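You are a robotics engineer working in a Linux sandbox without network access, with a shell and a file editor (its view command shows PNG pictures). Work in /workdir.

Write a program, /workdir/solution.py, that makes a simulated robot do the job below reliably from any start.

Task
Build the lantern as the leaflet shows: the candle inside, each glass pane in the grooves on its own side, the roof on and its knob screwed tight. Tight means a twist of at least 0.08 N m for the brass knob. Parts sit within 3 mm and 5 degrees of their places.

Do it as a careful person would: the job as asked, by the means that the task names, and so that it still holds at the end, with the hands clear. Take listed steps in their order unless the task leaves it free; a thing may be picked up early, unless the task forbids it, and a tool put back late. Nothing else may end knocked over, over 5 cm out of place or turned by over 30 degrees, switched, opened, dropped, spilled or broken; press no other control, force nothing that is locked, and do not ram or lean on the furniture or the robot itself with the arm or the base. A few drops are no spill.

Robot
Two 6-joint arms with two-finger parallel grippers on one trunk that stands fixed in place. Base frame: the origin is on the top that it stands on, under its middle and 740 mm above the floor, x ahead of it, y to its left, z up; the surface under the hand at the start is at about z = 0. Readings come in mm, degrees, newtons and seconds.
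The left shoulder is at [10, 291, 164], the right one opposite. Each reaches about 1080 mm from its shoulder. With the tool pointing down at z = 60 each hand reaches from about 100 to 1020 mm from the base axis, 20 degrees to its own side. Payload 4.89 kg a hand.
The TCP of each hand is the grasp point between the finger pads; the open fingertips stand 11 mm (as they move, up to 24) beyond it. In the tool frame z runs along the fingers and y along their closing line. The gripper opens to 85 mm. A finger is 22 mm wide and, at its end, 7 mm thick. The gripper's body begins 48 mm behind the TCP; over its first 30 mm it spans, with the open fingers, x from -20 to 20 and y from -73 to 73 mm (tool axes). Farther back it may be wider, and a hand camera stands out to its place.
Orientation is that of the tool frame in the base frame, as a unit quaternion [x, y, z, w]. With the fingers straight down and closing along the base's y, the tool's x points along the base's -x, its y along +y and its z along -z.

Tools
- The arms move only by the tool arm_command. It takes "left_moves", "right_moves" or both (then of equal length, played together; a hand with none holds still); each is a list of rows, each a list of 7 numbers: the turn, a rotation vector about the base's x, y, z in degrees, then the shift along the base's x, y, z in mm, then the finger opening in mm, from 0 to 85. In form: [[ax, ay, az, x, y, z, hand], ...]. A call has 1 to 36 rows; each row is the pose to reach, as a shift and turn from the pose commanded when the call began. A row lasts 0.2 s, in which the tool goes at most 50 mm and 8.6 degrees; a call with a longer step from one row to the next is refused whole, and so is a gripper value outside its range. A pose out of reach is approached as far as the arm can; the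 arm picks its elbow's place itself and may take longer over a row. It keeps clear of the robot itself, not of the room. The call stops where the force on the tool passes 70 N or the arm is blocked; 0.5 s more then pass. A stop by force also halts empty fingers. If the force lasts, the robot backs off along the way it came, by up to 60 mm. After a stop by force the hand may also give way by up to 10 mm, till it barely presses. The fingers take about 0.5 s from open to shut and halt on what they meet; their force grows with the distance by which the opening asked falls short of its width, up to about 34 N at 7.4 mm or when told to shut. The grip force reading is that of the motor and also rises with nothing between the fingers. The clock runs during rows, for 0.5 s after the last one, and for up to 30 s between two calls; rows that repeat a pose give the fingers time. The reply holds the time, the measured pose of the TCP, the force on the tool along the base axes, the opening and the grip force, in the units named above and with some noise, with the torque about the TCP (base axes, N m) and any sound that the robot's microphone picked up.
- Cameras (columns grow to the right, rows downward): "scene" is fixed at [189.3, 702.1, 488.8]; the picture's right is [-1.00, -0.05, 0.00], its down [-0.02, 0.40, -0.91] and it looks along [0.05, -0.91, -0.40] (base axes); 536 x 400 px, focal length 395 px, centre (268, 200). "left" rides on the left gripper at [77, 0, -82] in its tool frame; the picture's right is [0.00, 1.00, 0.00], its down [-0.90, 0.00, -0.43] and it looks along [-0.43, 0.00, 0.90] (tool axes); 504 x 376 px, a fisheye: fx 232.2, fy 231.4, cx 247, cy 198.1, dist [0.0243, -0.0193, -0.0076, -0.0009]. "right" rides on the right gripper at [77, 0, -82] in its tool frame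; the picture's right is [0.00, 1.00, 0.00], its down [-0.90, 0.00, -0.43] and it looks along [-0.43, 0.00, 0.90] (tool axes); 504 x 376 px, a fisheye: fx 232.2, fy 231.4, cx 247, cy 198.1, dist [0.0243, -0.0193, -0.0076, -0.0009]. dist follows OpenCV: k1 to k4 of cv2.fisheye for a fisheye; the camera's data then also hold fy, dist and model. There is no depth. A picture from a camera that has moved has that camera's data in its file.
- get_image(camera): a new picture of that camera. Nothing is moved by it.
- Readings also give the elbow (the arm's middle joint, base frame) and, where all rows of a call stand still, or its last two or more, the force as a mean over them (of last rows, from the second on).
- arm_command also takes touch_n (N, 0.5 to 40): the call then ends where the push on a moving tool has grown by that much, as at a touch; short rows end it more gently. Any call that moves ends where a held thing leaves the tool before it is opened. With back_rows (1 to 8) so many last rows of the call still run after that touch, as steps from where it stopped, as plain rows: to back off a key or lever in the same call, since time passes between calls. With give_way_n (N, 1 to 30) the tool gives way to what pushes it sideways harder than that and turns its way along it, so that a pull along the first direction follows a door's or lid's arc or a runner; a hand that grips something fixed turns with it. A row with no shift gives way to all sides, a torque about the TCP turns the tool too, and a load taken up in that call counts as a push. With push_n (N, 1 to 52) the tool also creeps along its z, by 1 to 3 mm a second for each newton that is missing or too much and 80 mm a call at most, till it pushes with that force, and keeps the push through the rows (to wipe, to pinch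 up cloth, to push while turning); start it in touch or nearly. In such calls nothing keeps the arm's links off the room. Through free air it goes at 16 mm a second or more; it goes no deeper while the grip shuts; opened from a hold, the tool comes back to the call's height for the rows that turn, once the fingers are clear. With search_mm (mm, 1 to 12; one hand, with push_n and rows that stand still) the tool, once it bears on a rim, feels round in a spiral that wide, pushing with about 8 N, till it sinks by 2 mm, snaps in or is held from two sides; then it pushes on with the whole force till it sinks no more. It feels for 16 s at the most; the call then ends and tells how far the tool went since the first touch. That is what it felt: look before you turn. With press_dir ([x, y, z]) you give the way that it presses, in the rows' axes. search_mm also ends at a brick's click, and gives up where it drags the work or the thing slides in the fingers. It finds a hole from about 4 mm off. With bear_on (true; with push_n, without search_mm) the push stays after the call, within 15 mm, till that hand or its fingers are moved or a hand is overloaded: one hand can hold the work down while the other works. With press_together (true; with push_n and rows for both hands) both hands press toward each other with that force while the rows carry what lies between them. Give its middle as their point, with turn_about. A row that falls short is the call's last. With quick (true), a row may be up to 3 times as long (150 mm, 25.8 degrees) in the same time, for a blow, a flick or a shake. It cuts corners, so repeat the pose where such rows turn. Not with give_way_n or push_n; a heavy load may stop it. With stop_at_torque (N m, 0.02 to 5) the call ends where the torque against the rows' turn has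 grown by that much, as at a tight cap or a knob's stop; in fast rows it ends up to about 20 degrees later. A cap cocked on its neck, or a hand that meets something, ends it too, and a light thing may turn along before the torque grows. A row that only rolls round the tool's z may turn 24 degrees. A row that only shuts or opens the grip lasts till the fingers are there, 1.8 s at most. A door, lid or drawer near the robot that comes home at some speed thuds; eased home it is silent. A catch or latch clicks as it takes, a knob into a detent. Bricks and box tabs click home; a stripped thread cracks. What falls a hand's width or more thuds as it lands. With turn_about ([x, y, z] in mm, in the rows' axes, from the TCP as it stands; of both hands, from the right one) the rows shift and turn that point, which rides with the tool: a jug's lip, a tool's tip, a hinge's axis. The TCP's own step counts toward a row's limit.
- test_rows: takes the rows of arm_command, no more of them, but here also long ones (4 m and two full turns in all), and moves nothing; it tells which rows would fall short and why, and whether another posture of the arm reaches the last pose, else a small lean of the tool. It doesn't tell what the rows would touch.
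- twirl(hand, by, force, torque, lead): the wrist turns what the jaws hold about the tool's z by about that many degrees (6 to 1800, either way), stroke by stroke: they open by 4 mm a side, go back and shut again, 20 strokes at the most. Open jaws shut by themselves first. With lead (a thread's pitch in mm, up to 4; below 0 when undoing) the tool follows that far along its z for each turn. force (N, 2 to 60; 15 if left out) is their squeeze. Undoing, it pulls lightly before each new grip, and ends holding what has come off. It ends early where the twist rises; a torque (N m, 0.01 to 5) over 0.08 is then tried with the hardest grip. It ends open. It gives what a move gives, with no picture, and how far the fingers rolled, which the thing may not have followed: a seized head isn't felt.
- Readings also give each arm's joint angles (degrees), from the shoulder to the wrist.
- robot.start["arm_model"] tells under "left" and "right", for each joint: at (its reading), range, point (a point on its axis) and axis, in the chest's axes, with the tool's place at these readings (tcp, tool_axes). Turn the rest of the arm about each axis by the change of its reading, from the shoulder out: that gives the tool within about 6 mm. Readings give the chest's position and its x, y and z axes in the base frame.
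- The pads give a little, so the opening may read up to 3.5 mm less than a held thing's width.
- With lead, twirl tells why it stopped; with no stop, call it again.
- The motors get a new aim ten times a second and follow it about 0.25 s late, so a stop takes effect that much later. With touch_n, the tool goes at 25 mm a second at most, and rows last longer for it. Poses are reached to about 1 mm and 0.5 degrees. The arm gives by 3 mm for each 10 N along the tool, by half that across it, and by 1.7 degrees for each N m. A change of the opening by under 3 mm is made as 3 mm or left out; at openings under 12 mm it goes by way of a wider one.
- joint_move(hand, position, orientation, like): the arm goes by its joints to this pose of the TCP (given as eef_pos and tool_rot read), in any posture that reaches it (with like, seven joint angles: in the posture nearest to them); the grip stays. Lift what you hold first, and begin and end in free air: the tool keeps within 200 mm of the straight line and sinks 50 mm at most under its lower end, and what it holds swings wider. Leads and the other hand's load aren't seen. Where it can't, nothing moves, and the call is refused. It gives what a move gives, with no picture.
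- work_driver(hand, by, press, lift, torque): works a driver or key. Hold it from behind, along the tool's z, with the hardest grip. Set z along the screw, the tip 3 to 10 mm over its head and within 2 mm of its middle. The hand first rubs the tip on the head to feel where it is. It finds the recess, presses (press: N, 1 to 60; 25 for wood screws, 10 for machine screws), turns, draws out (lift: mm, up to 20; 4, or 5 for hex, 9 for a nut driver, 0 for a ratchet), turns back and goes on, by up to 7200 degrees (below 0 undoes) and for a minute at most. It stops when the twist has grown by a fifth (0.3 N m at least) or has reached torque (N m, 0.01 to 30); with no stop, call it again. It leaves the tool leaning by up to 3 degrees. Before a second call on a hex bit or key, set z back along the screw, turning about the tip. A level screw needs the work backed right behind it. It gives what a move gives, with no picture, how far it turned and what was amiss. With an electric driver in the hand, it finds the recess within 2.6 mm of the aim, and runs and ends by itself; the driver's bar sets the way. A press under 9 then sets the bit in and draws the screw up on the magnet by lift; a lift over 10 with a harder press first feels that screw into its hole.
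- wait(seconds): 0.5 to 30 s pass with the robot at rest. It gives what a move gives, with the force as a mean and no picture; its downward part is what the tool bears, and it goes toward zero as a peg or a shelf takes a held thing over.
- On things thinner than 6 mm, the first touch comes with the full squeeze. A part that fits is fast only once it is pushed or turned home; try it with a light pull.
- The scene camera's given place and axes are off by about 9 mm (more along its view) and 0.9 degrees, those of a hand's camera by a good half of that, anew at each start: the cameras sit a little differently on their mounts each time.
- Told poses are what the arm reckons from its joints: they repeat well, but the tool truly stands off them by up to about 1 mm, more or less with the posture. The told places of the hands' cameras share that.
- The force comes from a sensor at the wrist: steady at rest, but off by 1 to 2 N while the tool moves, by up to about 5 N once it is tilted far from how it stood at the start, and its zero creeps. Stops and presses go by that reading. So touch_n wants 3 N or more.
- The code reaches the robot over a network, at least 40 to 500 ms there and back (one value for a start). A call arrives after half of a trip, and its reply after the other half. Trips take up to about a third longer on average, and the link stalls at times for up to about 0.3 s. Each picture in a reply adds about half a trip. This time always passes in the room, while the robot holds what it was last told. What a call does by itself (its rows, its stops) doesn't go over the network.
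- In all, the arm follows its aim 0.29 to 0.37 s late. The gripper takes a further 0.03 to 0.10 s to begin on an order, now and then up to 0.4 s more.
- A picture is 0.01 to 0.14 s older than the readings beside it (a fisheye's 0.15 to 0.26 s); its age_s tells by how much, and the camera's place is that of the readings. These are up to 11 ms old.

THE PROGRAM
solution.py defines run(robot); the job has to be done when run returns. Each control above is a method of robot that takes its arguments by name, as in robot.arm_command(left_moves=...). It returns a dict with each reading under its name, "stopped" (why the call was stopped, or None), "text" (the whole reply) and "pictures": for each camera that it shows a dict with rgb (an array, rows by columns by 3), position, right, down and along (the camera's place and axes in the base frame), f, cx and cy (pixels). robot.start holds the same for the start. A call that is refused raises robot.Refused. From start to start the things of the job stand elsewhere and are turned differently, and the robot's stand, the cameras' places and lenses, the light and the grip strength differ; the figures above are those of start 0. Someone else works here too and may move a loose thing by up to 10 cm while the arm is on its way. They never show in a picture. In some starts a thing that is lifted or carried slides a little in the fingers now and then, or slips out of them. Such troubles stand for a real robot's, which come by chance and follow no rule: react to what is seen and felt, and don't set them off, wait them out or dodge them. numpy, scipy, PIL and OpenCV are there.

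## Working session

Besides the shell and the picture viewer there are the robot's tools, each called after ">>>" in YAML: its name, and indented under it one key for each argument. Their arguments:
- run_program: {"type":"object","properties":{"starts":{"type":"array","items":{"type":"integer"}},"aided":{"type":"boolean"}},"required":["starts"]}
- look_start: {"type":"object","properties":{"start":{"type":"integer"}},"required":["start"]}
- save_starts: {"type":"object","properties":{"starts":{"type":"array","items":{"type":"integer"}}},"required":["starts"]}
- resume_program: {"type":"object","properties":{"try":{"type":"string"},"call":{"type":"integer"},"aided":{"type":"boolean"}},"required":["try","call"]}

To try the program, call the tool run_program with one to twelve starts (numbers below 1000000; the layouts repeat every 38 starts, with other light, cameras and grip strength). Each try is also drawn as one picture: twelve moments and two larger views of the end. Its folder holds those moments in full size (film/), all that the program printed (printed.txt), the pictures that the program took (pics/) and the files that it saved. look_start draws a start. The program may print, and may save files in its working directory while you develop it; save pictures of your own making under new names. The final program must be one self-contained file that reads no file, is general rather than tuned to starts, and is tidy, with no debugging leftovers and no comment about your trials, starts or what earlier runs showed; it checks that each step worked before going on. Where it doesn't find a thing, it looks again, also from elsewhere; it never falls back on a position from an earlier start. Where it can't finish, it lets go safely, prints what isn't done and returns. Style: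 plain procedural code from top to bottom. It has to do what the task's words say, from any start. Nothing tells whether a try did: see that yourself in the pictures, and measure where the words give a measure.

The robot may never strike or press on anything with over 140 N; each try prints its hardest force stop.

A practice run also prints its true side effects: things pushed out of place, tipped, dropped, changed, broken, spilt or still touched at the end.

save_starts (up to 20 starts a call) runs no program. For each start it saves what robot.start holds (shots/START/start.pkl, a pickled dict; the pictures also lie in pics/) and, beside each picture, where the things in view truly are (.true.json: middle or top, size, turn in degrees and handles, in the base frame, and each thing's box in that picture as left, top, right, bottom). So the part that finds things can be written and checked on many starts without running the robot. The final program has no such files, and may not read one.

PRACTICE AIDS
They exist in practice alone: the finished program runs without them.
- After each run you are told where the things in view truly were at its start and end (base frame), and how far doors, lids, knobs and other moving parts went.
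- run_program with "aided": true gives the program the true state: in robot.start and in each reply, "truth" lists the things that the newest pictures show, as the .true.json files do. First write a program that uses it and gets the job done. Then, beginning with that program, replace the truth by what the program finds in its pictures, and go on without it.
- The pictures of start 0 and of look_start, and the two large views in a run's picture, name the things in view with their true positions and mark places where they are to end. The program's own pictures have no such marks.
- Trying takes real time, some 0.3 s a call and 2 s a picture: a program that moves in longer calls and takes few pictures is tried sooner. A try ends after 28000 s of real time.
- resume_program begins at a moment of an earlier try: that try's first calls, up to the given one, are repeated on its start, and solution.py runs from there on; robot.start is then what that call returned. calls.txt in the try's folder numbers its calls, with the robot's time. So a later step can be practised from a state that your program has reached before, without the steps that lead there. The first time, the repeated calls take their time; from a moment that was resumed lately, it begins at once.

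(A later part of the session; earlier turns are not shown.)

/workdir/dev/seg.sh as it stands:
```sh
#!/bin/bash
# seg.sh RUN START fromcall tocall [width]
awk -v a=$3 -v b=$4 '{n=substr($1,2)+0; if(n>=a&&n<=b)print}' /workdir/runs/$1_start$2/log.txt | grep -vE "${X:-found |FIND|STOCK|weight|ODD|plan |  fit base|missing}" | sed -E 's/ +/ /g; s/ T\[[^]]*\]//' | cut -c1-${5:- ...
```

```bash
cd /workdir; X="found |FIND|STOCK|ODD|plan |  fit base|missing" dev/seg.sh 062 229 780 1300 200 | cut -c1-200 | head -120
```

```text
[782] peck roof off [-0.2 0. ] -> above -1.0 r t1539.5 p[231.3, -83.3, 181.0] F[-0.3, -0.7, -1.5] gap 28.0
[787] fit roof v[146] s2 q[0.98] d[-0.06 0.29 0. ] r[ 0. 0. -0.31] [231.18 -82.72 125. ] y60.17 l[0. 0.] | err [0.2 0.3 0. ] yaw 0.2 tilt 0
[787] shows roof True False
[787] TAKE knob cpu 341
[791] fit knob v[147] s2 q[0.64] d[-0. 0.08 0. ] r[0. 0. 0.] [312.76 -42.43 0. ] y0.00 l[0. 0.] | err [0.8 0.6 0. ] yaw 0.0 tilt 90
[795] fit knob v[148] s2 q[0.42] d[0.07 1.29 0. ] r[0. 0. 0.] [312.83 -41.13 0. ] y0.00 l[0. 0.] | err [0.8 1.9 0. ] yaw 0.0 tilt 90
[798] weight -0.2
[802] fit knob v[149] s1.2 q[0.37] d[ 0.85 0.85 -0.28] r[ 0.03 0.05 -0. ] [314.4 -40.66 -0.28] y-0.01 l[ 0.06 -0.12] | err [ 2.4 3.3 -0.3] yaw 0.0 tilt 88
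[802] fit knob v[149] s1.2 q[0.42] d[ 0.83 0.65 -0.2 ] r[ 0.02 0.03 -0. ] [314.38 -40.85 -0.51] y-0.01 l[ 0.04 -0.11] | err [ 2.4 3.1 -0.5] yaw 0.0 tilt 88
[802] fit knob v[149] s1.2 q[0.37] d[ 0.85 0.85 -0.28] r[ 0.03 0.05 -0. ] [314.4 -40.66 -0.28] y-0.01 l[ 0.06 -0.12] | err [ 2.4 3.3 -0.3] yaw 0.0 tilt 88
[802] fit knob v[149] s1.2 q[0.37] d[ 0.85 0.85 -0.28] r[ 0.03 0.05 -0. ] [314.4 -40.66 -0.28] y-0.01 l[ 0.06 -0.12] | err [ 2.4 3.3 -0.3] yaw 0.0 tilt 88
[802] fit knob v[149] s1.2 q[0.38] d[ 0.81 0.73 -0.27] r[ 0.01 0.02 -0. ] [314.36 -40.78 -0.28] y-0.01 l[ 0.03 -0.1 ] | err [ 2.4 3.2 -0.3] yaw 0.0 tilt 88
[803] PUT right grip [ 2.43 4.93 26.37] y60.12 l[-13.45 -23.46]
[807] fit knob v[150] s0.4 q[0.48] d[ 0.27 -0.07 -0.98] r[-0.02 -0.03 -0. ] [262.83 -25.26 215.56] y-179.38 l[-0.23 -0.05] | err [-2.2 -3.3 -1.4] yaw 0.0 tilt 88
[807] fit knob v[150] s0.4 q[0.46] d[ 0.24 -0.09 4.99] r[-0.03 -0.05 -0. ] [262.83 -25.25 215.53] y-179.38 l[-0.21 -0.05] | err [-2.2 -3.3 -1.5] yaw 0.0 tilt 88
[807] fit knob v[150] s0.4 q[0.48] d[ 0.27 -0.07 -0.98] r[-0.02 -0.03 -0. ] [262.83 -25.26 215.56] y-179.38 l[-0.23 -0.05] | err [-2.2 -3.3 -1.4] yaw 0.0 tilt 88
[807] fit knob v[150] s0.4 q[0.48] d[ 0.27 -0.07 -0.98] r[-0.02 -0.03 -0. ] [262.83 -25.26 215.56] y-179.38 l[-0.23 -0.05] | err [-2.2 -3.3 -1.4] yaw 0.0 tilt 88
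[807] fit knob v[150] s0.4 q[0.39] d[ 0.4 0.18 -0.44] r[0.01 0. 0. ] [262.7 -25.52 216.1 ] y-179.38 l[-0.27 -0.02] | err [-2.4 -3.5 -0.9] yaw 0.0 tilt 88
[811] fit knob v[151] s0.4 q[0.45] d[ 0.07 -0.01 -0.55] r[-0.03 -0.05 -0. ] [230.43 -84.11 202.85] y-179.40 l[-0.21 -0.04] | err [-2.6 -3.1 -1.1] yaw 0.0 tilt 88
[811] fit knob v[151] s0.4 q[0.25] d[-0.91 0.41 0.42] r[0.03 0.05 0. ] [231.41 -84.52 197.82] y-179.40 l[-0.32 0.02] | err [-1.7 -3.5 -6.2] yaw 0.0 tilt 88
[811] fit knob v[151] s0.4 q[0.45] d[ 0.07 -0.01 -0.55] r[-0.03 -0.05 -0. ] [230.43 -84.11 202.85] y-179.40 l[-0.21 -0.04] | err [-2.6 -3.1 -1.1] yaw 0.0 tilt 88
[811] fit knob v[151] s0.4 q[0.45] d[ 0.07 -0.01 -0.55] r[-0.03 -0.05 -0. ] [230.43 -84.11 202.85] y-179.40 l[-0.21 -0.04] | err [-2.6 -3.1 -1.1] yaw 0.0 tilt 88
[811] fit knob v[151] s0.4 q[0.43] d[ 0.19 0.17 -0.29] r[-0.01 -0.02 -0. ] [230.31 -84.29 203.11] y-179.40 l[-0.24 -0.02] | err [-2.7 -3.3 -0.9] yaw 0.0 tilt 88
[820] peck knob off [-1.9 0.4] -> above 3.5 r t1600.0 p[228.7, -87.8, 214.6] F[0.8, 0.4, 0.1] gap 26.4
[823] peck knob off [-0.5 -0.1] -> above 3.8 r t1605.4 p[228.3, -89.6, 214.9] F[0.4, 0.4, 0.7] gap 26.4
[826] peck knob off [-2.7 0.2] -> above 3.5 r t1610.7 p[229.6, -87.1, 214.6] F[0.9, 0.5, 0.6] gap 26.4
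[835] peck knob off [-2.1 0.6] -> above 3.6 r t1624.0 p[228.6, -87.5, 214.7] F[-0.1, 0.3, 0.4] gap 26.4
[838] peck knob off [-1.8 -0.8] -> above 3.7 r t1629.5 p[229.9, -88.6, 214.8] F[0.2, 0.5, 0.3] gap 26.4
[844] peck knob off [-1.6 -0.1] -> above 3.6 r t1638.8 p[228.9, -88.3, 214.7] F[0.2, 0.2, 0.8] gap 26.4
[849] fit knob v[152] s0.4 q[0.43] d[-0. 0.05 -0.06] r[-0.01 -0.01 -0. ] [262.42 -26.89 217.15] y-179.36 l[ 0.17 -0.12] | err [-2.5 -3.9 -0.9] yaw 0.0 tilt 88
[849] fit knob v[152] s0.4 q[0.32] d[-1.07 0.46 1.54] r[0.03 0.06 0. ] [263.5 -27.29 212.74] y-179.36 l[ 0.1 -0.08] | err [-1.5 -4.3 -5.3] yaw 0.0 tilt 88
[849] fit knob v[152] s0.4 q[0.43] d[-0. 0.05 -0.06] r[-0.01 -0.01 -0. ] [262.42 -26.89 217.15] y-179.36 l[ 0.17 -0.12] | err [-2.5 -3.9 -0.9] yaw 0.0 tilt 88
[849] fit knob v[152] s0.4 q[0.43] d[-0. 0.05 -0.06] r[-0.01 -0.01 -0. ] [262.42 -26.89 217.15] y-179.36 l[ 0.17 -0.12] | err [-2.5 -3.9 -0.9] yaw 0.0 tilt 88
[849] fit knob v[152] s0.4 q[0.41] d[ 0.02 0.06 -0.02] r[ 0. -0.01 -0. ] [262.4 -26.9 217.19] y-179.36 l[ 0.17 -0.11] | err [-2.6 -3.9 -0.8] yaw 0.0 tilt 88
[853] fit knob v[153] s0.4 q[0.39] d[ 0.05 0.03 -0.2 ] r[-0.02 -0.03 -0. ] [230.77 -83.65 203.49] y-179.83 l[ 0.22 -0.13] | err [-2.2 -3.7 -1.5] yaw 0.0 tilt 88
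[853] fit knob v[153] s0.4 q[0.24] d[-0.95 0.45 0.48] r[0.02 0.04 0. ] [231.78 -84.06 198.16] y-179.83 l[ 0.15 -0.09] | err [-1.2 -4.1 -6.8] yaw 0.0 tilt 88
[853] fit knob v[153] s0.4 q[0.39] d[ 0.05 0.03 -0.2 ] r[-0.02 -0.03 -0. ] [230.77 -83.65 203.49] y-179.83 l[ 0.22 -0.13] | err [-2.2 -3.7 -1.5] yaw 0.0 tilt 88
[853] fit knob v[153] s0.4 q[0.39] d[ 0.05 0.03 -0.2 ] r[-0.02 -0.03 -0. ] [230.77 -83.65 203.49] y-179.83 l[ 0.22 -0.13] | err [-2.2 -3.7 -1.5] yaw 0.0 tilt 88
[853] fit knob v[153] s0.4 q[0.38] d[ 0.11 0.11 -0.13] r[-0. -0.01 -0. ] [230.71 -83.73 203.56] y-179.83 l[ 0.21 -0.11] | err [-2.2 -3.8 -1.4] yaw 0.0 tilt 88
[856] peck knob off [-1.9 0. ] -> above 3.6 r t1655.2 p[229.4, -87.6, 214.8] F[0.5, 0.1, 0.4] gap 26.4
[860] peck knob off [0.4 0.1] -> above 3.8 r t1662.0 p[227.8, -90.1, 215.0] F[1.0, 0.4, 0.5] gap 26.4
[866] peck knob off [-3.9 0.3] -> above 2.7 r t1671.6 p[230.3, -85.0, 213.9] F[0.6, 0.3, 0.5] gap 26.4
[869] peck knob off [-0.8 1.2] -> above 3.8 r t1676.9 p[227.5, -88.1, 215.0] F[0.4, 0.2, 0.6] gap 26.4
[878] peck knob off [-2.5 -1. ] -> above 3.1 r t1690.3 p[230.5, -87.2, 214.3] F[0.8, 0.3, 0.2] gap 26.4
[887] peck knob off [-1.4 -0.8] -> above 3.6 r t1703.7 p[229.7, -88.7, 214.8] F[0.3, 0.3, 0.6] gap 26.4
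[896] peck knob off [-2.4 1.7] -> above 3.2 r t1717.2 p[228.1, -86.0, 214.5] F[0.4, 0.6, 0.2] gap 26.4
[899] peck knob off [-1.8 2.1] -> above 3.7 r t1722.5 p[227.4, -86.9, 214.9] F[0.2, 0.5, 0.3] gap 26.4
[908] peck knob off [-1.7 -2.4] -> above 3.5 r t1735.9 p[231.3, -88.8, 214.8] F[0.5, 0.6, 0.1] gap 26.4
[917] peck knob off [-1.7 0.4] -> above 3.6 r t1749.2 p[228.8, -87.7, 214.8] F[0.6, 0.5, 0.8] gap 26.4
[918] PRINT At the knob: the knob does not go in.
[935] PUT right grip [ 1.72 4.42 27.24] y60.14 l[-13.48 -23.46]
[939] fit knob v[158] s0.4 q[0.46] d[-0.06 0.08 0.02] r[-0.03 -0.05 0. ] [262.73 -26.52 217.27] y-179.66 l[0.12 0.11] | err [-2.2 -3.5 -0.7] yaw 0.0 tilt 89
[939] fit knob v[158] s0.4 q[0.26] d[-1.17 0.51 1.76] r[ 0.03 0.05 -0. ] [263.84 -26.94 213.01] y-179.66 l[0.03 0.17] | err [-1.2 -3.9 -5. ] yaw 0.0 tilt 89
[939] fit knob v[158] s0.4 q[0.46] d[-0.06 0.08 0.02] r[-0.03 -0.05 0. ] [262.73 -26.52 217.27] y-179.66 l[0.12 0.11] | err [-2.2 -3.5 -0.7] yaw 0.0 tilt 89
[939] fit knob v[158] s0.4 q[0.46] d[-0.06 0.08 0.02] r[-0.03 -0.05 0. ] [262.73 -26.52 217.27] y-179.66 l[0.12 0.11] | err [-2.2 -3.5 -0.7] yaw 0.0 tilt 89
[939] fit knob v[158] s0.4 q[0.45] d[-0.08 0.08 0.02] r[-0.01 -0.02 0. ] [262.74 -26.52 217.26] y-179.66 l[0.09 0.13] | err [-2.2 -3.5 -0.7] yaw 0.0 tilt 89
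[943] fit knob v[159] s0.4 q[0.4] d[ 0.12 -0.02 -0.03] r[-0.02 -0.03 0. ] [230.82 -84.09 203.84] y-179.68 l[0.13 0.1 ] | err [-3.1 -4.1 -1.2] yaw 0.0 tilt 89
[943] fit knob v[159] s0.4 q[0.28] d[-1.07 0.4 1.69] r[ 0.02 0.04 -0. ] [232.01 -84.5 199.55] y-179.68 l[0.06 0.14] | err [-2. -4.5 -5.4] yaw 0.0 tilt 89
[943] fit knob v[159] s0.4 q[0.4] d[ 0.12 -0.02 -0.03] r[-0.02 -0.03 0. ] [230.82 -84.09 203.84] y-179.68 l[0.13 0.1 ] | err [-3.1 -4.1 -1.2] yaw 0.0 tilt 89
[943] fit knob v[159] s0.4 q[0.4] d[ 0.12 -0.02 -0.03] r[-0.02 -0.03 0. ] [230.82 -84.09 203.84] y-179.68 l[0.13 0.1 ] | err [-3.1 -4.1 -1.2] yaw 0.0 tilt 89
[943] fit knob v[159] s0.4 q[0.4] d[ 0.12 -0. -0.02] r[-0.01 -0.02 0. ] [230.82 -84.11 203.84] y-179.68 l[0.11 0.11] | err [-3.2 -4.1 -1.2] yaw 0.0 tilt 89
[952] peck knob off [-2.5 0. ] -> above 3.4 r t1801.6 p[229.9, -86.9, 214.7] F[0.8, 0.7, 0.1] gap 26.0
[961] peck knob off [-1.1 0.2] -> above 3.6 r t1814.9 p[228.9, -88.3, 214.9] F[0.6, 0.1, 0.2] gap 26.0
[970] peck knob off [-3.1 -0.6] -> above 3.1 r t1828.4 p[230.6, -86.5, 214.3] F[0.7, 0.6, 0.5] gap 26.0
[979] peck knob off [-1.9 0.3] -> above 3.6 r t1841.7 p[229.2, -87.4, 214.9] F[1.3, 0.1, 0.3] gap 26.0
[988] peck knob off [-2.3 -1. ] -> above 3.4 r t1855.2 p[230.7, -87.6, 214.7] F[0.7, 0.7, 0.5] gap 26.0
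[997] peck knob off [-2.3 -0.4] -> above 3.4 r t1868.7 p[229.9, -87.4, 214.6] F[0.7, 0.8, 0.3] gap 26.0
[1002] fit knob v[160] s0.4 q[0.41] d[-0.02 0.03 0.04] r[-0.03 -0.05 -0. ] [261.47 -27.37 217.01] y-179.65 l[-0.32 -0.07] | err [-2.6 -4.4 -1. ] yaw 0.0 tilt 89
[1002] fit knob v[160] s0.4 q[0.23] d[-1.09 0.47 2.17] r[0.02 0.03 0. ] [262.53 -27.8 213.15] y-179.65 l[-0.4 -0.02] | err [-1.6 -4.8 -4.9] yaw 0.0 tilt 89
[1002] fit knob v[160] s0.4 q[0.41] d[-0.02 0.03 0.04] r[-0.03 -0.05 -0. ] [261.47 -27.37 217.01] y-179.65 l[-0.32 -0.07] | err [-2.6 -4.4 -1. ] yaw 0.0 tilt 89
[1002] fit knob v[160] s0.4 q[0.41] d[-0.02 0.03 0.04] r[-0.03 -0.05 -0. ] [261.47 -27.37 217.01] y-179.65 l[-0.32 -0.07] | err [-2.6 -4.4 -1. ] yaw 0.0 tilt 89
[1002] fit knob v[160] s0.4 q[0.42] d[-0.04 0.02 0.03] r[-0.01 -0.02 -0. ] [261.49 -27.36 216.99] y-179.65 l[-0.35 -0.05] | err [-2.6 -4.4 -1. ] yaw 0.0 tilt 89
[1006] fit knob v[161] s0.4 q[0.4] d[-0. -0.02 0.15] r[-0.02 -0.03 0. ] [230.02 -83.84 204.02] y-179.62 l[-0.16 0.15] | err [-3. -3.8 -1. ] yaw 0.0 tilt 89
[1006] fit knob v[161] s0.4 q[0.31] d[-1.17 0.5 1.52] r[ 0.04 0.07 -0. ] [231.18 -84.36 199.4 ] y-179.62 l[-0.26 0.21] | err [-1.9 -4.3 -5.6] yaw 0.0 tilt 89
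[1006] fit knob v[161] s0.4 q[0.4] d[-0. -0.02 0.15] r[-0.02 -0.03 0. ] [230.02 -83.84 204.02] y-179.62 l[-0.16 0.15] | err [-3. -3.8 -1. ] yaw 0.0 tilt 89
[1006] fit knob v[161] s0.4 q[0.4] d[-0. -0.02 0.15] r[-0.02 -0.03 0. ] [230.02 -83.84 204.02] y-179.62 l[-0.16 0.15] | err [-3. -3.8 -1. ] yaw 0.0 tilt 89
[1006] fit knob v[161] s0.4 q[0.41] d[-0.05 -0.06 0.07] r[-0.01 -0.02 0. ] [230.06 -83.8 203.95] y-179.62 l[-0.18 0.16] | err [-3. -3.8 -1.1] yaw 0.0 tilt 89
[1014] peck knob off [-2. 0.4] -> above 3.7 r t1891.7 p[228.7, -87.3, 214.8] F[0.7, 0.2, 0.3] gap 26.0
[1017] peck knob off [0.2 0.1] -> above 4.1 r t1897.0 p[227.6, -89.8, 215.2] F[0.7, 0.0, 0.6] gap 26.0
[1025] peck knob off [-3.9 -0.2] -> above 3.1 r t1909.1 p[230.4, -85.4, 214.2] F[0.4, 0.4, 0.2] gap 26.0
[1034] peck knob off [-0.7 0.6] -> above 3.7 r t1922.3 p[228.0, -88.4, 214.9] F[0.5, 0.4, 0.1] gap 26.0
[1042] peck knob off [-2.7 -1. ] -> above 3.4 r t1934.4 p[230.4, -87.4, 214.5] F[0.3, 0.2, 0.1] gap 26.0
[1045] peck knob off [-0.9 -1.1] -> above 3.7 r t1939.7 p[229.4, -89.1, 214.9] F[0.8, 0.5, 0.3] gap 26.0
[1048] peck knob off [-2.8 1.2] -> above 3.5 r t1945.2 p[228.5, -86.1, 214.7] F[0.8, 0.4, 0.1] gap 26.0
[1051] peck knob off [-1.5 1.8] -> above 3.6 r t1950.6 p[227.2, -87.0, 214.8] F[0.7, 0.5, 0.4] gap 26.0
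[1054] peck knob off [-2.1 -2.1] -> above 3.8 r t1956.0 p[230.9, -88.5, 215.0] F[0.5, 0.5, 0.3] gap 26.0
[1061] peck knob off [-2. 0.3] -> above 3.7 r t1966.6 p[228.9, -87.6, 214.8] F[0.9, -0.3, 0.4] gap 26.0
[1062] PRINT At the knob: the knob does not go in.
[1079] PUT right grip [ 1.81 4.37 27.15] y60.19 l[-13.55 -23.43]
[1083] fit knob v[166] s0.4 q[0.42] d[-0.01 0.02 0.03] r[-0.02 -0.04 0. ] [262.71 -27.06 216.97] y-179.72 l[0.01 0.21] | err [-2.3 -4. -1. ] yaw 0.0 tilt 89
[1083] fit knob v[166] s0.4 q[0.31] d[-1.11 0.44 1.58] r[ 0.02 0.03 -0. ] [263.81 -27.47 212.52] y-179.72 l[-0.06 0.25] | err [-1.2 -4.4 -5.5] yaw 0.0 tilt 89
[1083] fit knob v[166] s0.4 q[0.42] d[-0.01 0.02 0.03] r[-0.02 -0.04 0. ] [262.71 -27.06 216.97] y-179.72 l[0.01 0.21] | err [-2.3 -4. -1. ] yaw 0.0 tilt 89
[1083] fit knob v[166] s0.4 q[0.42] d[-0.01 0.02 0.03] r[-0.02 -0.04 0. ] [262.71 -27.06 216.97] y-179.72 l[0.01 0.21] | err [-2.3 -4. -1. ] yaw 0.0 tilt 89
[1083] fit knob v[166] s0.4 q[0.42] d[-0.01 0.01 0.02] r[-0.01 -0.02 0. ] [262.7 -27.05 216.95] y-179.72 l[-0.01 0.23] | err [-2.3 -4. -1. ] yaw 0.0 tilt 89
[1087] fit knob v[167] s0.4 q[0.38] d[ 0.05 -0. -0.13] r[-0.03 -0.04 0. ] [230.86 -84.04 203.92] y-179.74 l[0.04 0.2 ] | err [-2.1 -4. -1.1] yaw 0.0 tilt 89
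[1087] fit knob v[167] s0.4 q[0.23] d[-1.06 0.46 1.55] r[ 0.02 0.04 -0. ] [231.97 -84.5 199.61] y-179.74 l[-0.04 0.25] | err [-1. -4.4 -5.4] yaw 0.0 tilt 89
[1087] fit knob v[167] s0.4 q[0.38] d[ 0.05 -0. -0.13] r[-0.03 -0.04 0. ] [230.86 -84.04 203.92] y-179.74 l[0.04 0.2 ] | err [-2.1 -4. -1.1] yaw 0.0 tilt 89
[1087] fit knob v[167] s0.4 q[0.38] d[ 0.05 -0. -0.13] r[-0.03 -0.04 0. ] [230.86 -84.04 203.92] y-179.74 l[0.04 0.2 ] | err [-2.1 -4. -1.1] yaw 0.0 tilt 89
[1087] fit knob v[167] s0.4 q[0.41] d[ 0.02 0.03 -0.06] r[-0.01 -0.02 0. ] [230.88 -84.08 204. ] y-179.74 l[0.02 0.21] | err [-2.1 -4. -1. ] yaw 0.0 tilt 89
[1090] peck knob off [-1.7 -0. ] -> above 3.9 r t2011.5 p[229.1, -88.2, 215.1] F[1.0, 0.2, 0.3] gap 26.0
[1093] peck knob off [-0.8 -0.3] -> above 3.8 r t2016.9 p[228.9, -89.2, 215.0] F[0.9, 0.2, 0.1] gap 26.0
[1102] peck knob off [-2.3 -0. ] -> above 3.5 r t2030.2 p[229.5, -87.5, 214.7] F[0.9, 0.2, 0.2] gap 26.0
[1106] peck knob off [-2.4 1.2] -> above 3.6 r t2036.9 p[228.5, -86.8, 214.8] F[0.9, 0.2, -0.1] gap 26.0
[1109] peck knob off [-1.7 -1.1] -> above 3.6 r t2042.3 p[230.0, -88.9, 214.8] F[1.0, 0.0, -0.3] gap 26.0
[1113] peck knob off [-1.6 0. ] -> above 3.8 r t2049.1 p[228.8, -88.5, 215.0] F[0.9, 0.1, 0.1] gap 26.0
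[1118] fit knob v[168] s0.4 q[0.42] d[ 0.13 -0.02 -0.05] r[-0.02 -0.04 0. ] [262.27 -28.04 216.93] y-179.38 l[0.17 0.38] | err [-2.7 -4. -1.1] yaw 0.0 tilt 89
[1118] fit knob v[168] s0.4 q[0.27] d[-0.99 0.42 1.53] r[ 0.02 0.03 -0. ] [263.4 -28.46 212.51] y-179.38 l[0.1 0.42] | err [-1.6 -4.4 -5.5] yaw 0.0 tilt 89
[1118] fit knob v[168] s0.4 q[0.42] d[ 0.13 -0.02 -0.05] r[-0.02 -0.04 0. ] [262.27 -28.04 216.93] y-179.38 l[0.17 0.38] | err [-2.7 -4. -1.1] yaw 0.0 tilt 89
[1118] fit knob v[168] s0.4 q[0.42] d[ 0.13 -0.02 -0.05] r[-0.02 -0.04 0. ] [262.27 -28.04 216.93] y-179.38 l[0.17 0.38] | err [-2.7 -4. -1.1] yaw 0.0 tilt 89
[1118] fit knob v[168] s0.4 q[0.42] d[ 0.13 -0. -0.03] r[-0.01 -0.02 0. ] [262.27 -28.06 216.95] y-179.38 l[0.15 0.39] | err [-2.7 -4. -1. ] yaw 0.0 tilt 89
[1122] fit knob v[169] s0.4 q[0.43] d[-0.03 0.06 0.02] r[-0.03 -0.04 0. ] [230.6 -84.12 204.07] y-179.38 l[0.2 0.37] | err [-2.4 -4. -0.9] yaw 0.0 tilt 89
[1122] fit knob v[169] s0.4 q[0.23] d[-0.65 0.32 1.22] r[ 0.02 0.03 -0. ] [231.23 -84.36 199.27] y-179.38 l[0.12 0.41] | err [-1.7 -4.3 -5.7] yaw 0.0 tilt 89
[1122] fit knob v[169] s0.4 q[0.43] d[-0.03 0.06 0.02] r[-0.03 -0.04 0. ] [230.6 -84.12 204.07] y-179.38 l[0.2 0.37] | err [-2.4 -4. -0.9] yaw 0.0 tilt 89
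[1122] fit knob v[169] s0.4 q[0.43] d[-0.03 0.06 0.02] r[-0.03 -0.04 0. ] [230.6 -84.12 204.07] y-179.38 l[0.2 0.37] | err [-2.4 -4. -0.9] yaw 0.0 tilt 89
[1122] fit knob v[169] s0.4 q[0.44] d[-0.03 0.06 0.01] r[-0.01 -0.02 0. ] [230.6 -84.12 204.06] y-179.38 l[0.18 0.38] | err [-2.4 -4. -0.9] yaw 0.0 tilt 89
[1129] peck knob off [-2.2 0.1] -> above 3.7 r t2070.7 p[229.5, -87.2, 214.9] F[0.8, 0.8, 0.1] gap 26.0
[1138] peck knob off [0.1 0.4] -> above 4.0 r t2084.0 p[227.8, -89.7, 215.2] F[0.7, 0.3, 0.0] gap 26.0
[1147] peck knob off [-3.5 0.4] -> above 2.9 r t2097.4 p[230.1, -85.6, 214.1] F[0.8, 0.4, 0.2] gap 26.0
[1156] peck knob off [-1.1 0.9] -> above 3.7 r t2110.8 p[228.1, -88.1, 214.9] F[0.3, -0.1, -0.1] gap 26.0
[1165] peck knob off [-2.5 -1.2] -> above 3.8 r t2124.2 p[230.7, -87.8, 215.0] F[0.6, 0.0, 0.1] gap 26.0
```

```bash
cd /workdir; grep -E "found knob|ODD|PRINT|PICK|DRAG|TURN|SPOT|HAND|FALL|DROP|search" runs/062_start229/log.txt | cut -c1-220 | head -80; cat runs/062_start229/printed.txt | tail -30
```

```text
[68]   found knob score 0.71 moved 1.6 q0.90 [327.6   77.54   0.  ] y0.00 l[0. 0.] | err [0.6 0.5 0. ] yaw 0.0 tilt 0
[233] DROPPED post 4 [ 447.2  -263.1   216.89] y17.66 l[0. 0.]
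[233] PRINT At the post 4: DROP.
[268]   found knob score 0.73 moved 3.1 q0.85 [327.68  76.94   0.  ] y0.00 l[0. 0.] | err [ 0.7 -0.1  0. ] yaw 0.0 tilt 0
[268] SPOT post 4 [548. -20.  70.] yaw 180 score 0.42
[369] DROPPED yellow [299.87 321.7  207.21] y-97.15 l[-0.  0.]
[369] PRINT At the yellow: DROP.
[404]   found knob score 0.73 moved 2.9 q0.88 [327.71  77.11   0.  ] y0.00 l[0. 0.] | err [0.7 0.1 0. ] yaw 0.0 tilt 0
[404] SPOT yellow [300. 324.  50.] yaw 80 score 0.66
[418]   search yellow [77, 78, 79] [304.5 323.2  56.8] tilt 4.1 | err [ 3.5  0.2 -3.2] yaw 1.3 tilt 2
[418]   search yellow [77, 78, 79] [304.3 324.   56.4] tilt 3.6 | err [ 3.3  1.  -3.6] yaw 0.6 tilt 2
[522] DROPPED blue [227.54 -30.6  256.  ] y-112.31 l[0. 0.]
[522] PRINT At the blue: DROP.
[539]   ODD {'name': 'glass pane', 'centre': [304.0, 92.0, 17.0], 'size': [82.0, 3.0, 108.0], 'yaw': -30.0, 'tilt': 90, 'foot_top_z': [0.0, 33.0]}
[557]   ODD {'name': 'glass pane', 'centre': [304.0, 92.0, 17.0], 'size': [82.0, 3.0, 108.0], 'yaw': -30.0, 'tilt': 90, 'foot_top_z': [0.0, 33.0]}
[557] SPOT blue [316. 108.  14.] yaw 0 score 0.84
[569]   search blue [103, 104, 105] [304.2  93.1  16.9] tilt 88.8 | err [ 0.2  1.1 -0.1] yaw 0.5 tilt 90
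[577]   search blue [103, 104, 105, 106, 107] [303.2  93.7  19. ] tilt 88.8 | err [-0.8  1.7  2. ] yaw 0.2 tilt 90
[577] PICK blue tilt 89.9
[577] DRAG blue
[583] PRINT At the blue: the blue had to be pushed into the open.
[600]   ODD {'name': 'glass pane', 'centre': [331.0, 77.0, 17.0], 'size': [82.0, 3.0, 108.0], 'yaw': -28.0, 'tilt': 90, 'foot_top_z': [0.0, 33.0]}
[600]   ODD {'name': 'brass knob', 'centre': [357.0, 63.0, 13.0], 'size': [26.0, 26.0, 26.0], 'yaw': -114.0, 'tilt': 90, 'foot_top_z': [-5.0, 31.0]}
[618]   ODD {'name': 'glass pane', 'centre': [331.0, 77.0, 17.0], 'size': [82.0, 3.0, 108.0], 'yaw': -28.0, 'tilt': 90, 'foot_top_z': [0.0, 33.0]}
[618]   ODD {'name': 'brass knob', 'centre': [357.0, 63.0, 13.0], 'size': [26.0, 26.0, 26.0], 'yaw': -114.0, 'tilt': 90, 'foot_top_z': [-5.0, 31.0]}
[618] SPOT blue [344.  92.  14.] yaw 0 score 0.83
[632]   search blue [116, 117, 118] [331.3  77.8  17.6] tilt 89.6 | err [0.3 0.8 0.6] yaw -0.6 tilt 90
[640]   search blue [116, 117, 118, 119, 120] [331.3  78.6  19.2] tilt 88.4 | err [0.3 1.6 2.2] yaw -0.6 tilt 90
[640] PICK blue tilt 90.0
[640] DRAG blue
[648] PRINT At the blue: the blue had to be pushed into the open.
[665]   ODD {'name': 'glass pane', 'centre': [335.0, 27.0, 2.0], 'size': [82.0, 3.0, 108.0], 'yaw': -74.0, 'tilt': 90, 'foot_top_z': [0.0, 3.0]}
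[665]   ODD {'name': 'brass knob', 'centre': [312.0, -43.0, 13.0], 'size': [26.0, 26.0, 26.0], 'yaw': 67.0, 'tilt': 90, 'foot_top_z': [-5.0, 31.0]}
[683]   ODD {'name': 'glass pane', 'centre': [335.0, 27.0, 2.0], 'size': [82.0, 3.0, 108.0], 'yaw': -74.0, 'tilt': 90, 'foot_top_z': [0.0, 3.0]}
[683]   ODD {'name': 'brass knob', 'centre': [312.0, -43.0, 13.0], 'size': [26.0, 26.0, 26.0], 'yaw': 67.0, 'tilt': 90, 'foot_top_z': [-5.0, 31.0]}
[683]   found knob score 0.62 moved 2.0 q0.62 [314.03 -43.96   0.  ] y0.00 l[0. 0.] | err [ 2. -1.  0.] yaw 0.0 tilt 90
[683] SPOT blue [352.  28.  14.] yaw 0 score 0.81
[695]   search blue [129, 130, 131] [335.6  27.6   2.7] tilt 91.2 | err [0.6 0.6 0.7] yaw 0.3 tilt 90
[703]   search blue [129, 130, 131, 132, 133] [336.4  27.6   2.9] tilt 91.4 | err [1.4 0.6 0.9] yaw -0.2 tilt 90
[703] PICK blue tilt 89.9
[712] HAND OVER l t1411.4 p[336.2, 27.0, 41.0] F[-0.6, -1.3, -1.3] T[0.17, -0.09, 0.02] gap 82.0 [ 0.   10.85 54.  ] y-90.00 l[  0.  -57.3]
[791]   found knob score 0.67 moved 1.9 q0.65 [312.76 -42.5    0.  ] y0.00 l[0. 0.] | err [0.8 0.5 0. ] yaw 0.0 tilt 90
[918] PRINT At the knob: the knob does not go in.
[935]   ODD {'name': 'brass knob', 'centre': [232.0, 0.0, 314.0], 'size': [26.0, 26.0, 26.0], 'yaw': -174.0, 'tilt': 88, 'foot_top_z': [295.0, 332.0]}
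[935]   ODD {'name': 'brass knob', 'centre': [332.0, -280.0, 294.0], 'size': [26.0, 26.0, 26.0], 'yaw': -174.0, 'tilt': 88, 'foot_top_z': [275.0, 312.0]}
[935]   ODD {'name': 'brass knob', 'centre': [462.0, -280.0, 334.0], 'size': [26.0, 26.0, 26.0], 'yaw': -174.0, 'tilt': 88, 'foot_top_z': [315.0, 352.0]}
[935]   ODD {'name': 'brass knob', 'centre': [422.0, -40.0, 334.0], 'size': [26.0, 26.0, 26.0], 'yaw': -174.0, 'tilt': 88, 'foot_top_z': [315.0, 352.0]}
[1062] PRINT At the knob: the knob does not go in.
[1079]   ODD {'name': 'brass knob', 'centre': [162.0, 12.0, 314.0], 'size': [26.0, 26.0, 26.0], 'yaw': -176.0, 'tilt': 88, 'foot_top_z': [296.0, 333.0]}
[1079]   ODD {'name': 'brass knob', 'centre': [262.0, -268.0, 294.0], 'size': [26.0, 26.0, 26.0], 'yaw': -176.0, 'tilt': 88, 'foot_top_z': [275.0, 312.0]}
[1079]   ODD {'name': 'brass knob', 'centre': [393.0, -268.0, 334.0], 'size': [26.0, 26.0, 26.0], 'yaw': -176.0, 'tilt': 88, 'foot_top_z': [315.0, 352.0]}
[1079]   ODD {'name': 'brass knob', 'centre': [353.0, -28.0, 334.0], 'size': [26.0, 26.0, 26.0], 'yaw': -176.0, 'tilt': 88, 'foot_top_z': [316.0, 353.0]}
[1195] PRINT At the knob: the knob does not go in.
[1217]   ODD {'name': 'brass knob', 'centre': [311.0, -44.0, 13.0], 'size': [26.0, 26.0, 26.0], 'yaw': 61.0, 'tilt': 90, 'foot_top_z': [-5.0, 31.0]}
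[1235]   ODD {'name': 'brass knob', 'centre': [311.0, -44.0, 13.0], 'size': [26.0, 26.0, 26.0], 'yaw': 61.0, 'tilt': 90, 'foot_top_z': [-5.0, 31.0]}
[1235]   found knob score 0.63 moved 3.2 q0.56 [312.97 -44.98   0.  ] y0.00 l[0. 0.] | err [ 2. -1.  0.] yaw 0.0 tilt 90
[1235] SPOT knob [316. -44.  14.] yaw 0 score 0.94
[1247]   search knob [178, 179, 180] [312.5 -44.2  16.5] tilt 35.4 | err [0.2 0.4 1.4] yaw 0.0 tilt 90
[1255]   search knob [178, 179, 180, 181, 182] [313.7 -44.7  12.5] tilt 89.4 | err [ 0.5  0.3 -0.5] yaw 0.0 tilt 90
[1255]   found knob score 0.76 moved 0.3 q0.48 [313.32 -44.39   0.  ] y162.10 l[0. 0.] | err [ 2.3 -0.4  0. ] yaw 0.0 tilt 90
[1255] TURN tilt 92.7
[1255] DRAG knob
[1262] PRINT At the knob: the knob had to be pushed into the open.
[1279]   ODD {'name': 'brass knob', 'centre': [311.0, -44.0, 13.0], 'size': [26.0, 26.0, 26.0], 'yaw': 61.0, 'tilt': 90, 'foot_top_z': [-5.0, 31.0]}
[1297]   ODD {'name': 'brass knob', 'centre': [311.0, -44.0, 13.0], 'size': [26.0, 26.0, 26.0], 'yaw': 61.0, 'tilt': 90, 'foot_top_z': [-5.0, 31.0]}
[1297]   found knob score 0.67 moved 3.8 q0.62 [312.32 -45.1    0.  ] y0.00 l[0. 0.] | err [ 1.3 -1.1  0. ] yaw 0.0 tilt 90
[1297] SPOT knob [316. -44.  14.] yaw 0 score 0.94
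[1309]   search knob [191, 192, 193] [314.2 -45.3  12.5] tilt 94.6 | err [ 1.1 -0.  -0.3] yaw 0.0 tilt 90
[1317]   search knob [191, 192, 193, 194, 195] [313.9 -44.8  12.5] tilt 90.7 | err [ 0.7  0.4 -0.5] yaw 0.0 tilt 90
[1317]   found knob score 0.68 moved 0.6 q0.53 [313.7  -44.88   0.  ] y156.02 l[0. 0.] | err [ 2.7 -0.9 -0. ] yaw 0.0 tilt 90
[1317] TURN tilt 90.9
[1317] DRAG knob
[1324] PRINT At the knob: the knob had to be pushed into the open.
[1341]   ODD {'name': 'brass knob', 'centre': [311.0, -44.0, 13.0], 'size': [26.0, 26.0, 26.0], 'yaw': 61.0, 'tilt': 90, 'foot_top_z': [-5.0, 31.0]}
[1359]   ODD {'name': 'brass knob', 'centre': [311.0, -44.0, 13.0], 'size': [26.0, 26.0, 26.0], 'yaw': 61.0, 'tilt': 90, 'foot_top_z': [-5.0, 31.0]}
[1359]   found knob score 0.56 moved 4.0 q0.62 [312.33 -45.58   0.  ] y0.00 l[0. 0.] | err [ 1.3 -1.6  0. ] yaw 0.0 tilt 90
[1359] SPOT knob [312. -44.  14.] yaw 0 score 0.90
[1371]   search knob [204, 205, 206] [312.8 -44.7  11.2] tilt 171.9 | err [ 2.2 -0.7  0.7] yaw 0.0 tilt 90
[1383]   search knob [204, 205, 206, 207, 208, 209] [313.2 -44.4  12.4] tilt 88.3 | err [-0.1  0.7 -0.6] yaw 0.0 tilt 90
[1383]   found knob score 0.59 moved 0.5 q0.44 [312.33 -44.16   0.  ] y-26.62 l[0. 0.] | err [ 1.3 -0.2  0. ] yaw 0.0 tilt 90
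```

```bash
cd /workdir; cat dev/survey.py dev/find.py; cat dev/xdrop.py
```

```text
# ---------------------------------------------------------------- surveying the table

YAWS = {"base": range(0, 90, 4), "roof": range(0, 90, 5), "pane": range(0, 180, 5), "leaflet": range(-140, -39, 3)}
LEAST_SCORE = {"base": 0.5, "roof": 0.55, "pane": 0.25, "post": 0.5, "candle": 0.45, "knob": 0.3, "leaflet": 1.3}
HOLDER = {"post": "rack", "pane": "tray"}
FIRST_GUESSES = {"post": [(0, yaw) for yaw in (0, 18, -18, 36, -36)], "pane": [(0, 0), (4, 0), (-4, 0), (0, 6), (0, -6)]}
OVERVIEWS = [(230, 0, 330), (330, 280, 310), (460, 280, 350), (420, 40, 350)]


def spread_of(name, shift):
    """How far a standing thing may be off: in place, in lean and in yaw."""
    return shift, shift, 0, 2.0 * (kind(name) == "pane"), 0, 0 if name in ("candle", "knob") else shift


def best_fit(views, name, pose, shift, reaches=(5, 2.5, 1.5)):
    """The best of the fits that begin a little to the sides of the pose or turned from it."""
    starts = [pose @ standing([0, y, 0], yaw) for y, yaw in FIRST_GUESSES.get(kind(name), [(0, 0)])]
    return max((fit_edges(views, name, start, spread_of(name, shift), reaches) for start in starts), key=lambda fit: fit[1].mean())


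def refine(name, pose, views):
    """Fit a roughly placed thing to the views that are nearest to it."""
    centre = apply(pose, UP * BLOCKS[kind(name)][-1][3])[None]
    views = [view for view in views if unhidden(view, centre, screens_for(name, pose, view))[0] or name == "base"]
    views = sorted(views, key=lambda view: np.linalg.norm(view["pose"][:3, 3] - centre))[:5]
    return best_fit(views, name, pose, 10, (7, 4, 2, 1.5))


def stand_on_table_or_holder(name, pose, views):
    """Fit a thing at the heights at which it can stand: a pane in its tray, a post in its rack or on the table."""
    heights = {"pane": [6], "post": [6, 0, 22]}.get(kind(name), [0])
    lead = 0.02 if name in state["doubtful"] else 0.09
    return max((refine(name, at_level(pose, z), views) for z in heights), key=lambda fit: fit[1].mean() + lead * in_holder(fit[0]))


def record(name, pose):
    things = state["things"]
    things.update(lantern_at(pose) if name == "base" else {name: pose})
    if kind(name) in HOLDER and name not in state["doubtful"] and in_holder(pose):
        things[f"{HOLDER[kind(name)]} of {name}"] = standing(at_height(pose[:3, 3], 0), yaw_of(pose))


def lantern_marks():
    if "roof" in state["built"]:
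        return [(colour, weight, apply(state["built"]["roof"], points)) for colour, weight, points in marks_of("roof")]
    marks = marks_of("base")
    for name, place in state["built"].items():
        if kind(name) == "post":
            marks += [(colour, weight, apply(place, points)) for colour, weight, points in marks_of(name)]
    total = sum(max(0, weight) for _, weight, _ in marks)
    return [(colour, weight / total, points) for colour, weight, points in marks]


def robot_places():
    """Middle and radius of the robot's own feet."""
    return [(np.zeros(3), 65)] + [(state[hand]["shoulder"], 85) for hand in HANDS]


def find_all(views):
    """Find the lantern, the leaflet and all loose parts anew in the views; returns whether the lantern was seen."""
    things, middle = state["things"], vec(340, -20, 0)
    earlier, state["views"] = things.get("base"), views
    held = [state[hand]["held"]["name"] for hand in HANDS if state[hand]["held"]]
    loose = [name for name in ("roof", *PANES, *POSTS[::-1], "candle", "knob") if name not in state["built"] and name not in held]
    for name in ("base", "leaflet", *state["built"], *loose):
        things.pop(name, None)
    pose, score = best_match(survey_grid(views, middle, vec(440, 640), 7, []), marks_of("leaflet"), YAWS["leaflet"])
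    if score > LEAST_SCORE["leaflet"]:
        things["leaflet"] = pose @ frame(133 * UP, turn([54, 0, 0]))
    grid = survey_grid(views, middle, vec(360, 620), 4, blocks(things, [n for n in things if n != "leaflet"]))
    yaws = YAWS["base"] if earlier is None else yaw_of(earlier) + np.arange(-44, 45, 4)
    pose, score = best_match(grid, lantern_marks(), yaws)
    if score < LEAST_SCORE["base"] * (0.7 if state["built"] else 1):
        if earlier is not None:
            record("base", earlier)
        return False
    record("base", refine("base", pose, views)[0])
    taken = robot_places() + [(things[name][:3, 3], 18) for name in state["built"]]
    for name in loose:
        astray = kind(name) == "post" and name in state["doubtful"]
        if astray or name == "candle" or name == "knob" and "candle" not in loose:
            grid = survey_grid(views, middle, vec(360, 620), 4, blocks(things) + STAND)
        misleading = [(things["base"][:3, 3], 25 if astray else 75)]
        while name not in things and len(misleading) < 4:
            pose, score = best_match(grid, marks_of(name), YAWS.get(kind(name), [0]), taken + misleading)
            if score < LEAST_SCORE[kind(name)]:
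                break
            misleading.append((pose[:3, 3], 25))
            pose, shares = stand_on_table_or_holder(name, pose, views)
            if shares.mean() > (0.45 if kind(name) == "post" else 0.3):
                record(name, pose)
                taken.append((pose[:3, 3], 28))
    return True


def overview(hand, attempt):
    """Pictures of the hand's half of the table from above; each attempt takes them from other places."""
    views, aside = [], spin(100 * attempt) @ vec(0, 70 * (attempt > 0), 0)
    for x, y, z in OVERVIEWS:
        pose = pointing_down((vec(x, y, z) + aside) * [1, SIDE[hand], 1], 0)
        if clearance(hand, [pose], state[hand]["gap"], load=load_of(hand))[0] > 0:
            travel(hand, pose)
            views.append(look(hand))
    return views


def calibrate_camera(hand):
    """Find the errors of the hand's camera; returns the pictures that were taken for that."""
    side = SIDE[hand]
    for aside in (0, -70, 50):
        views = []
        for x, y, z, yaw in ((330, 100, 330, 0), (300, 100, 200, 110), (300, 100, 200, 0), (300, 100, 200, -110), (300, 0, 200, 0)):
            go(hand, pointing_down([x, (y + aside) * side, z], yaw * side))
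            views.append(look(hand))
        fix, matches = calibrate(views)
        if matches >= 70:
            state[hand]["fix"] = fix
            return [{**view, **corrected(view["picture"], fix)} for view in views]
    raise Trouble(f"the {hand} camera's pictures of the table do not agree")


def first_survey():
    """Calibrate both hand cameras and find everything on the table, looking from more places while a part is missing."""
    for hand in HANDS:
        go(hand, raised(state[hand]["aim"], 330))
    go("right", pointing_down([330, -250, 400], 0), parked("right"))
    views = calibrate_camera("left")
    go("left", pointing_down([280, 120, 380], 0), parked("left"))
    views += calibrate_camera("right")
    for attempt in range(3):
        views += overview("right", attempt) + overview("left", attempt)
        if find_all(views) and all(name in state["things"] for name in PARTS):
            break
    if "base" not in state["things"]:
        raise Trouble("the base is not to be seen")

# ---------------------------------------------------------------- finding things by their colours

def ramp(values, low, high):
    return np.clip((values - low) / (high - low), 0, 1)


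def colour_maps(view):
    """How much each pixel looks like each of COLOURS, judged against the table's wood."""
    if "colours" not in view:
        rgb = cv2.GaussianBlur(view["rgb"].astype(np.float32), (0, 0), 0.7) + 6
        tones = np.log(np.dstack([rgb.mean(2), rgb[..., 0] / rgb[..., 1], rgb[..., 2] / rgb[..., 1]]))
        woody = (tones[..., 0] > 4.2) & (np.abs(tones[..., 1] - 0.25) < 0.2) & (np.abs(tones[..., 2] + 0.5) < 0.3)
        light, red, blue = np.moveaxis(tones - np.median(tones[woody], 0), 2, 0)
        tint = red + 0.17 * light
        neutral = ramp(np.abs(tint), 0.2, 0.12)
        crimson = ramp(red + blue, 0.36, 0.48) * ramp(red, 0.25, 0.35)
        view["colours"] = np.dstack([
            crimson,
            neutral * ramp(blue, -0.17, -0.32) * ramp(light, -0.9, -0.6),
            ramp(tint, -0.16, -0.28) * ramp(blue, 0.1, 0.0),
            ramp(blue, 0.5, 0.62),
            ramp(blue, 0.18, 0.28) * ramp(blue, 0.6, 0.5) * ramp(light, -0.1, 0.15),
            ramp(light, -0.45, -0.7) * ramp(tint, 0.25, 0.15) * ramp(red, -0.1, 0.0),
            ramp(red + blue, 0.16, 0.3) * ramp(light, -0.2, -0.45) * ramp(tint, 0.2, 0.1) * ramp(red, -0.08, 0.0),
            ramp(tint, 0.12, 0.2) * (1 - crimson),
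            ramp(blue - red / 2, -0.2, -0.5),
            neutral * ramp(np.abs(blue), 0.22, 0.12) * ramp(light, -0.7, -0.45)])
    return view["colours"]


def marks_of(name):
    """Groups of points of a thing that show a colour (weight above zero) or must not show it."""
    sloping = np.tan(np.radians(36))
    return {
        "base": [("dark", 0.7, ring(63.6, 22, 4, 45)), ("dark", -0.7, ring(45, 22, 4)), ("yellow", 0.3, ring(21.5, 27))],
        "candle": [("white", 1, ring(13, 16)), ("white", -2, ring(31, 10))],
        "knob": [("yellow", 1, np.r_[ring(7, 16), [16 * UP]]), ("yellow", -1, ring(20, 16)), ("yellow", -1, [55 * UP])],
        "roof": [("copper", 1, np.r_[ring(74, 10, 4, 45), ring(52, 10, 4), ring(30, 22)]),
                 ("copper", -1, np.r_[ring(74, 10, 4, 17), ring(74, 10, 4, -17)])],
        "post": [("dark", 1, lattice([0], [0], [40, 70, 100, 125])), ("dark", -0.5, ring(18, 125))],
        "pane": [(name, 1, np.r_[lattice([-35, 35], [0], [30, 55, 80, 100]), lattice([-12, 12], [0], [100])]),
                 (name, -0.5, np.r_[lattice([-50, 50], [0], [70, 100]), lattice([-35, 35], [-14, 14], [100])])],
        "leaflet": [("white", 1, [(x, (z - 133) * sloping, z) for x in (-195, -70, 70, 195) for z in (16, 70, 125)]),
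                    ("wood", 1, np.r_[lattice([-180, -60, 60, 180], [-112], [0]), lattice([-228, 228], [-85], [0])]),
                    ("white", -1, [(x, (z - 133) * sloping, z) for x in (-228, 228) for z in (16, 70)])],
    }[kind(name)]


def votes(views, points, screens):
    """Share of the views that show each colour at the points."""
    total, count = 0, 0.3
    for view in views:
        nearness = 400 / np.maximum(np.linalg.norm(points - view["pose"][:3, 3], axis=-1), 300)
        weight = (unhidden(view, points, screens + blocks(view["load"])) * nearness ** 2)[..., None]
        total, count = total + weight * sample(colour_maps(view), project(view, points)), count + weight
    return total / count


def mark_score(name, pose, views):
    """How well the thing's marks match the pictures at this pose."""
    screens = blocks(state["things"], [name])
    return sum(weight * votes(views, apply(pose, points)[None], screens)[..., COLOURS.index(colour)].mean()
               for colour, weight, points in marks_of(name))


def survey_grid(views, centre, half, pitch, screens):
    return {"views": views, "centre": centre, "half": half, "pitch": pitch, "screens": screens, "levels": {}}


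def score_map(grid, marks, yaw):
    """How well the marks, turned by yaw, match the pictures with their origin at each grid point."""
    score = 0
    for colour, weight, points in marks:
        for x, y, z in np.asarray(points) @ spin(yaw).T:
            if z not in grid["levels"]:
                level = votes(grid["views"], level_grid(grid["centre"], grid["half"], grid["pitch"], z), grid["screens"])
                grid["levels"][z] = dict(zip(COLOURS, cv2.split(level.astype(np.float32))))
            level = grid["levels"][z][colour]
            shift = np.array([[1, 0, -x / grid["pitch"]], [0, 1, -y / grid["pitch"]]])
            score = score + cv2.warpAffine(level, shift, level.shape[::-1]) * (weight / len(points))
    return score


def best_match(grid, marks, yaws, taken=()):
    """Pose and score of the marks' best match, away from the places that are taken."""
    scores = np.array([score_map(grid, marks, yaw) for yaw in yaws])
    places = level_grid(grid["centre"], grid["half"], grid["pitch"], 0)
    for place, radius in taken:
        scores[:, np.linalg.norm(places - at_height(place, 0), axis=-1) < radius] = -1
    k, row, column = np.unravel_index(np.argmax(scores), scores.shape)
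    return standing(places[row, column], yaws[k]), float(scores[k, row, column])
# experiment: let each part fall on its way up or in transit, recover it and go on till it is built
def drop(name, rng):
    T=state['things']; h=state['hand']; lvl=travel_height(GRIP_HEIGHT[kind(name)])
    a=raised(state[h]['aim'],lvl)
    if rng.random()<0.35: b=at_level(a,rng.uniform(state[h]['aim'][2,3]+40,lvl+20)); a=state[h]['aim']; step=35
    else:
        go(h,a); step=30
        d=(T['base'][:3,3]-a[:3,3])*[1,1,0]; n=np.linalg.norm(d); b=shifted(a,d/n*rng.uniform(30,max(60,n-20))+vec(*rng.normal(0,15,2),0))
        b=frame(b[:3,3],spin(rng.uniform(-25,25))@b[:3,:3])
        if clearance(h,[b],30).min()<0: b=frame([330,0,lvl],a[:3,:3]); travel(h,b); a=b; b=shifted(b,vec(60,0,0))
    P=steps_between(a,b,min(step,gap_between(a,b)[0]/4)); rows=[row_to(a,p,0 if k<len(P)-2 else WIDTH[kind(name)]+14) for k,p in enumerate(P)]
    order('arm_command',**{h+'_moves':rows+[rows[-1]]*3}); state[h].update(aim=tool_pose(h),gap=60.0,held=None); state['failed grips'].clear()
    log('DROPPED',name,ps(b))
_work_on=work_on; DONE=set()
def work_on(name):
    held=state[state['hand']]['held']
    if held and held['by top'] and name in NAMES and name not in DONE:
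        DONE.add(name); drop(name,np.random.default_rng(int(abs(state['things']['base'][0,3]*100))+SEED+PARTS.index(name))); raise Trouble('DROP')
    _work_on(name)
    if name in state['built'] and name in DONE: log('RESULT',name)
SEED=7; NAMES=["post 4","yellow","blue"]
```

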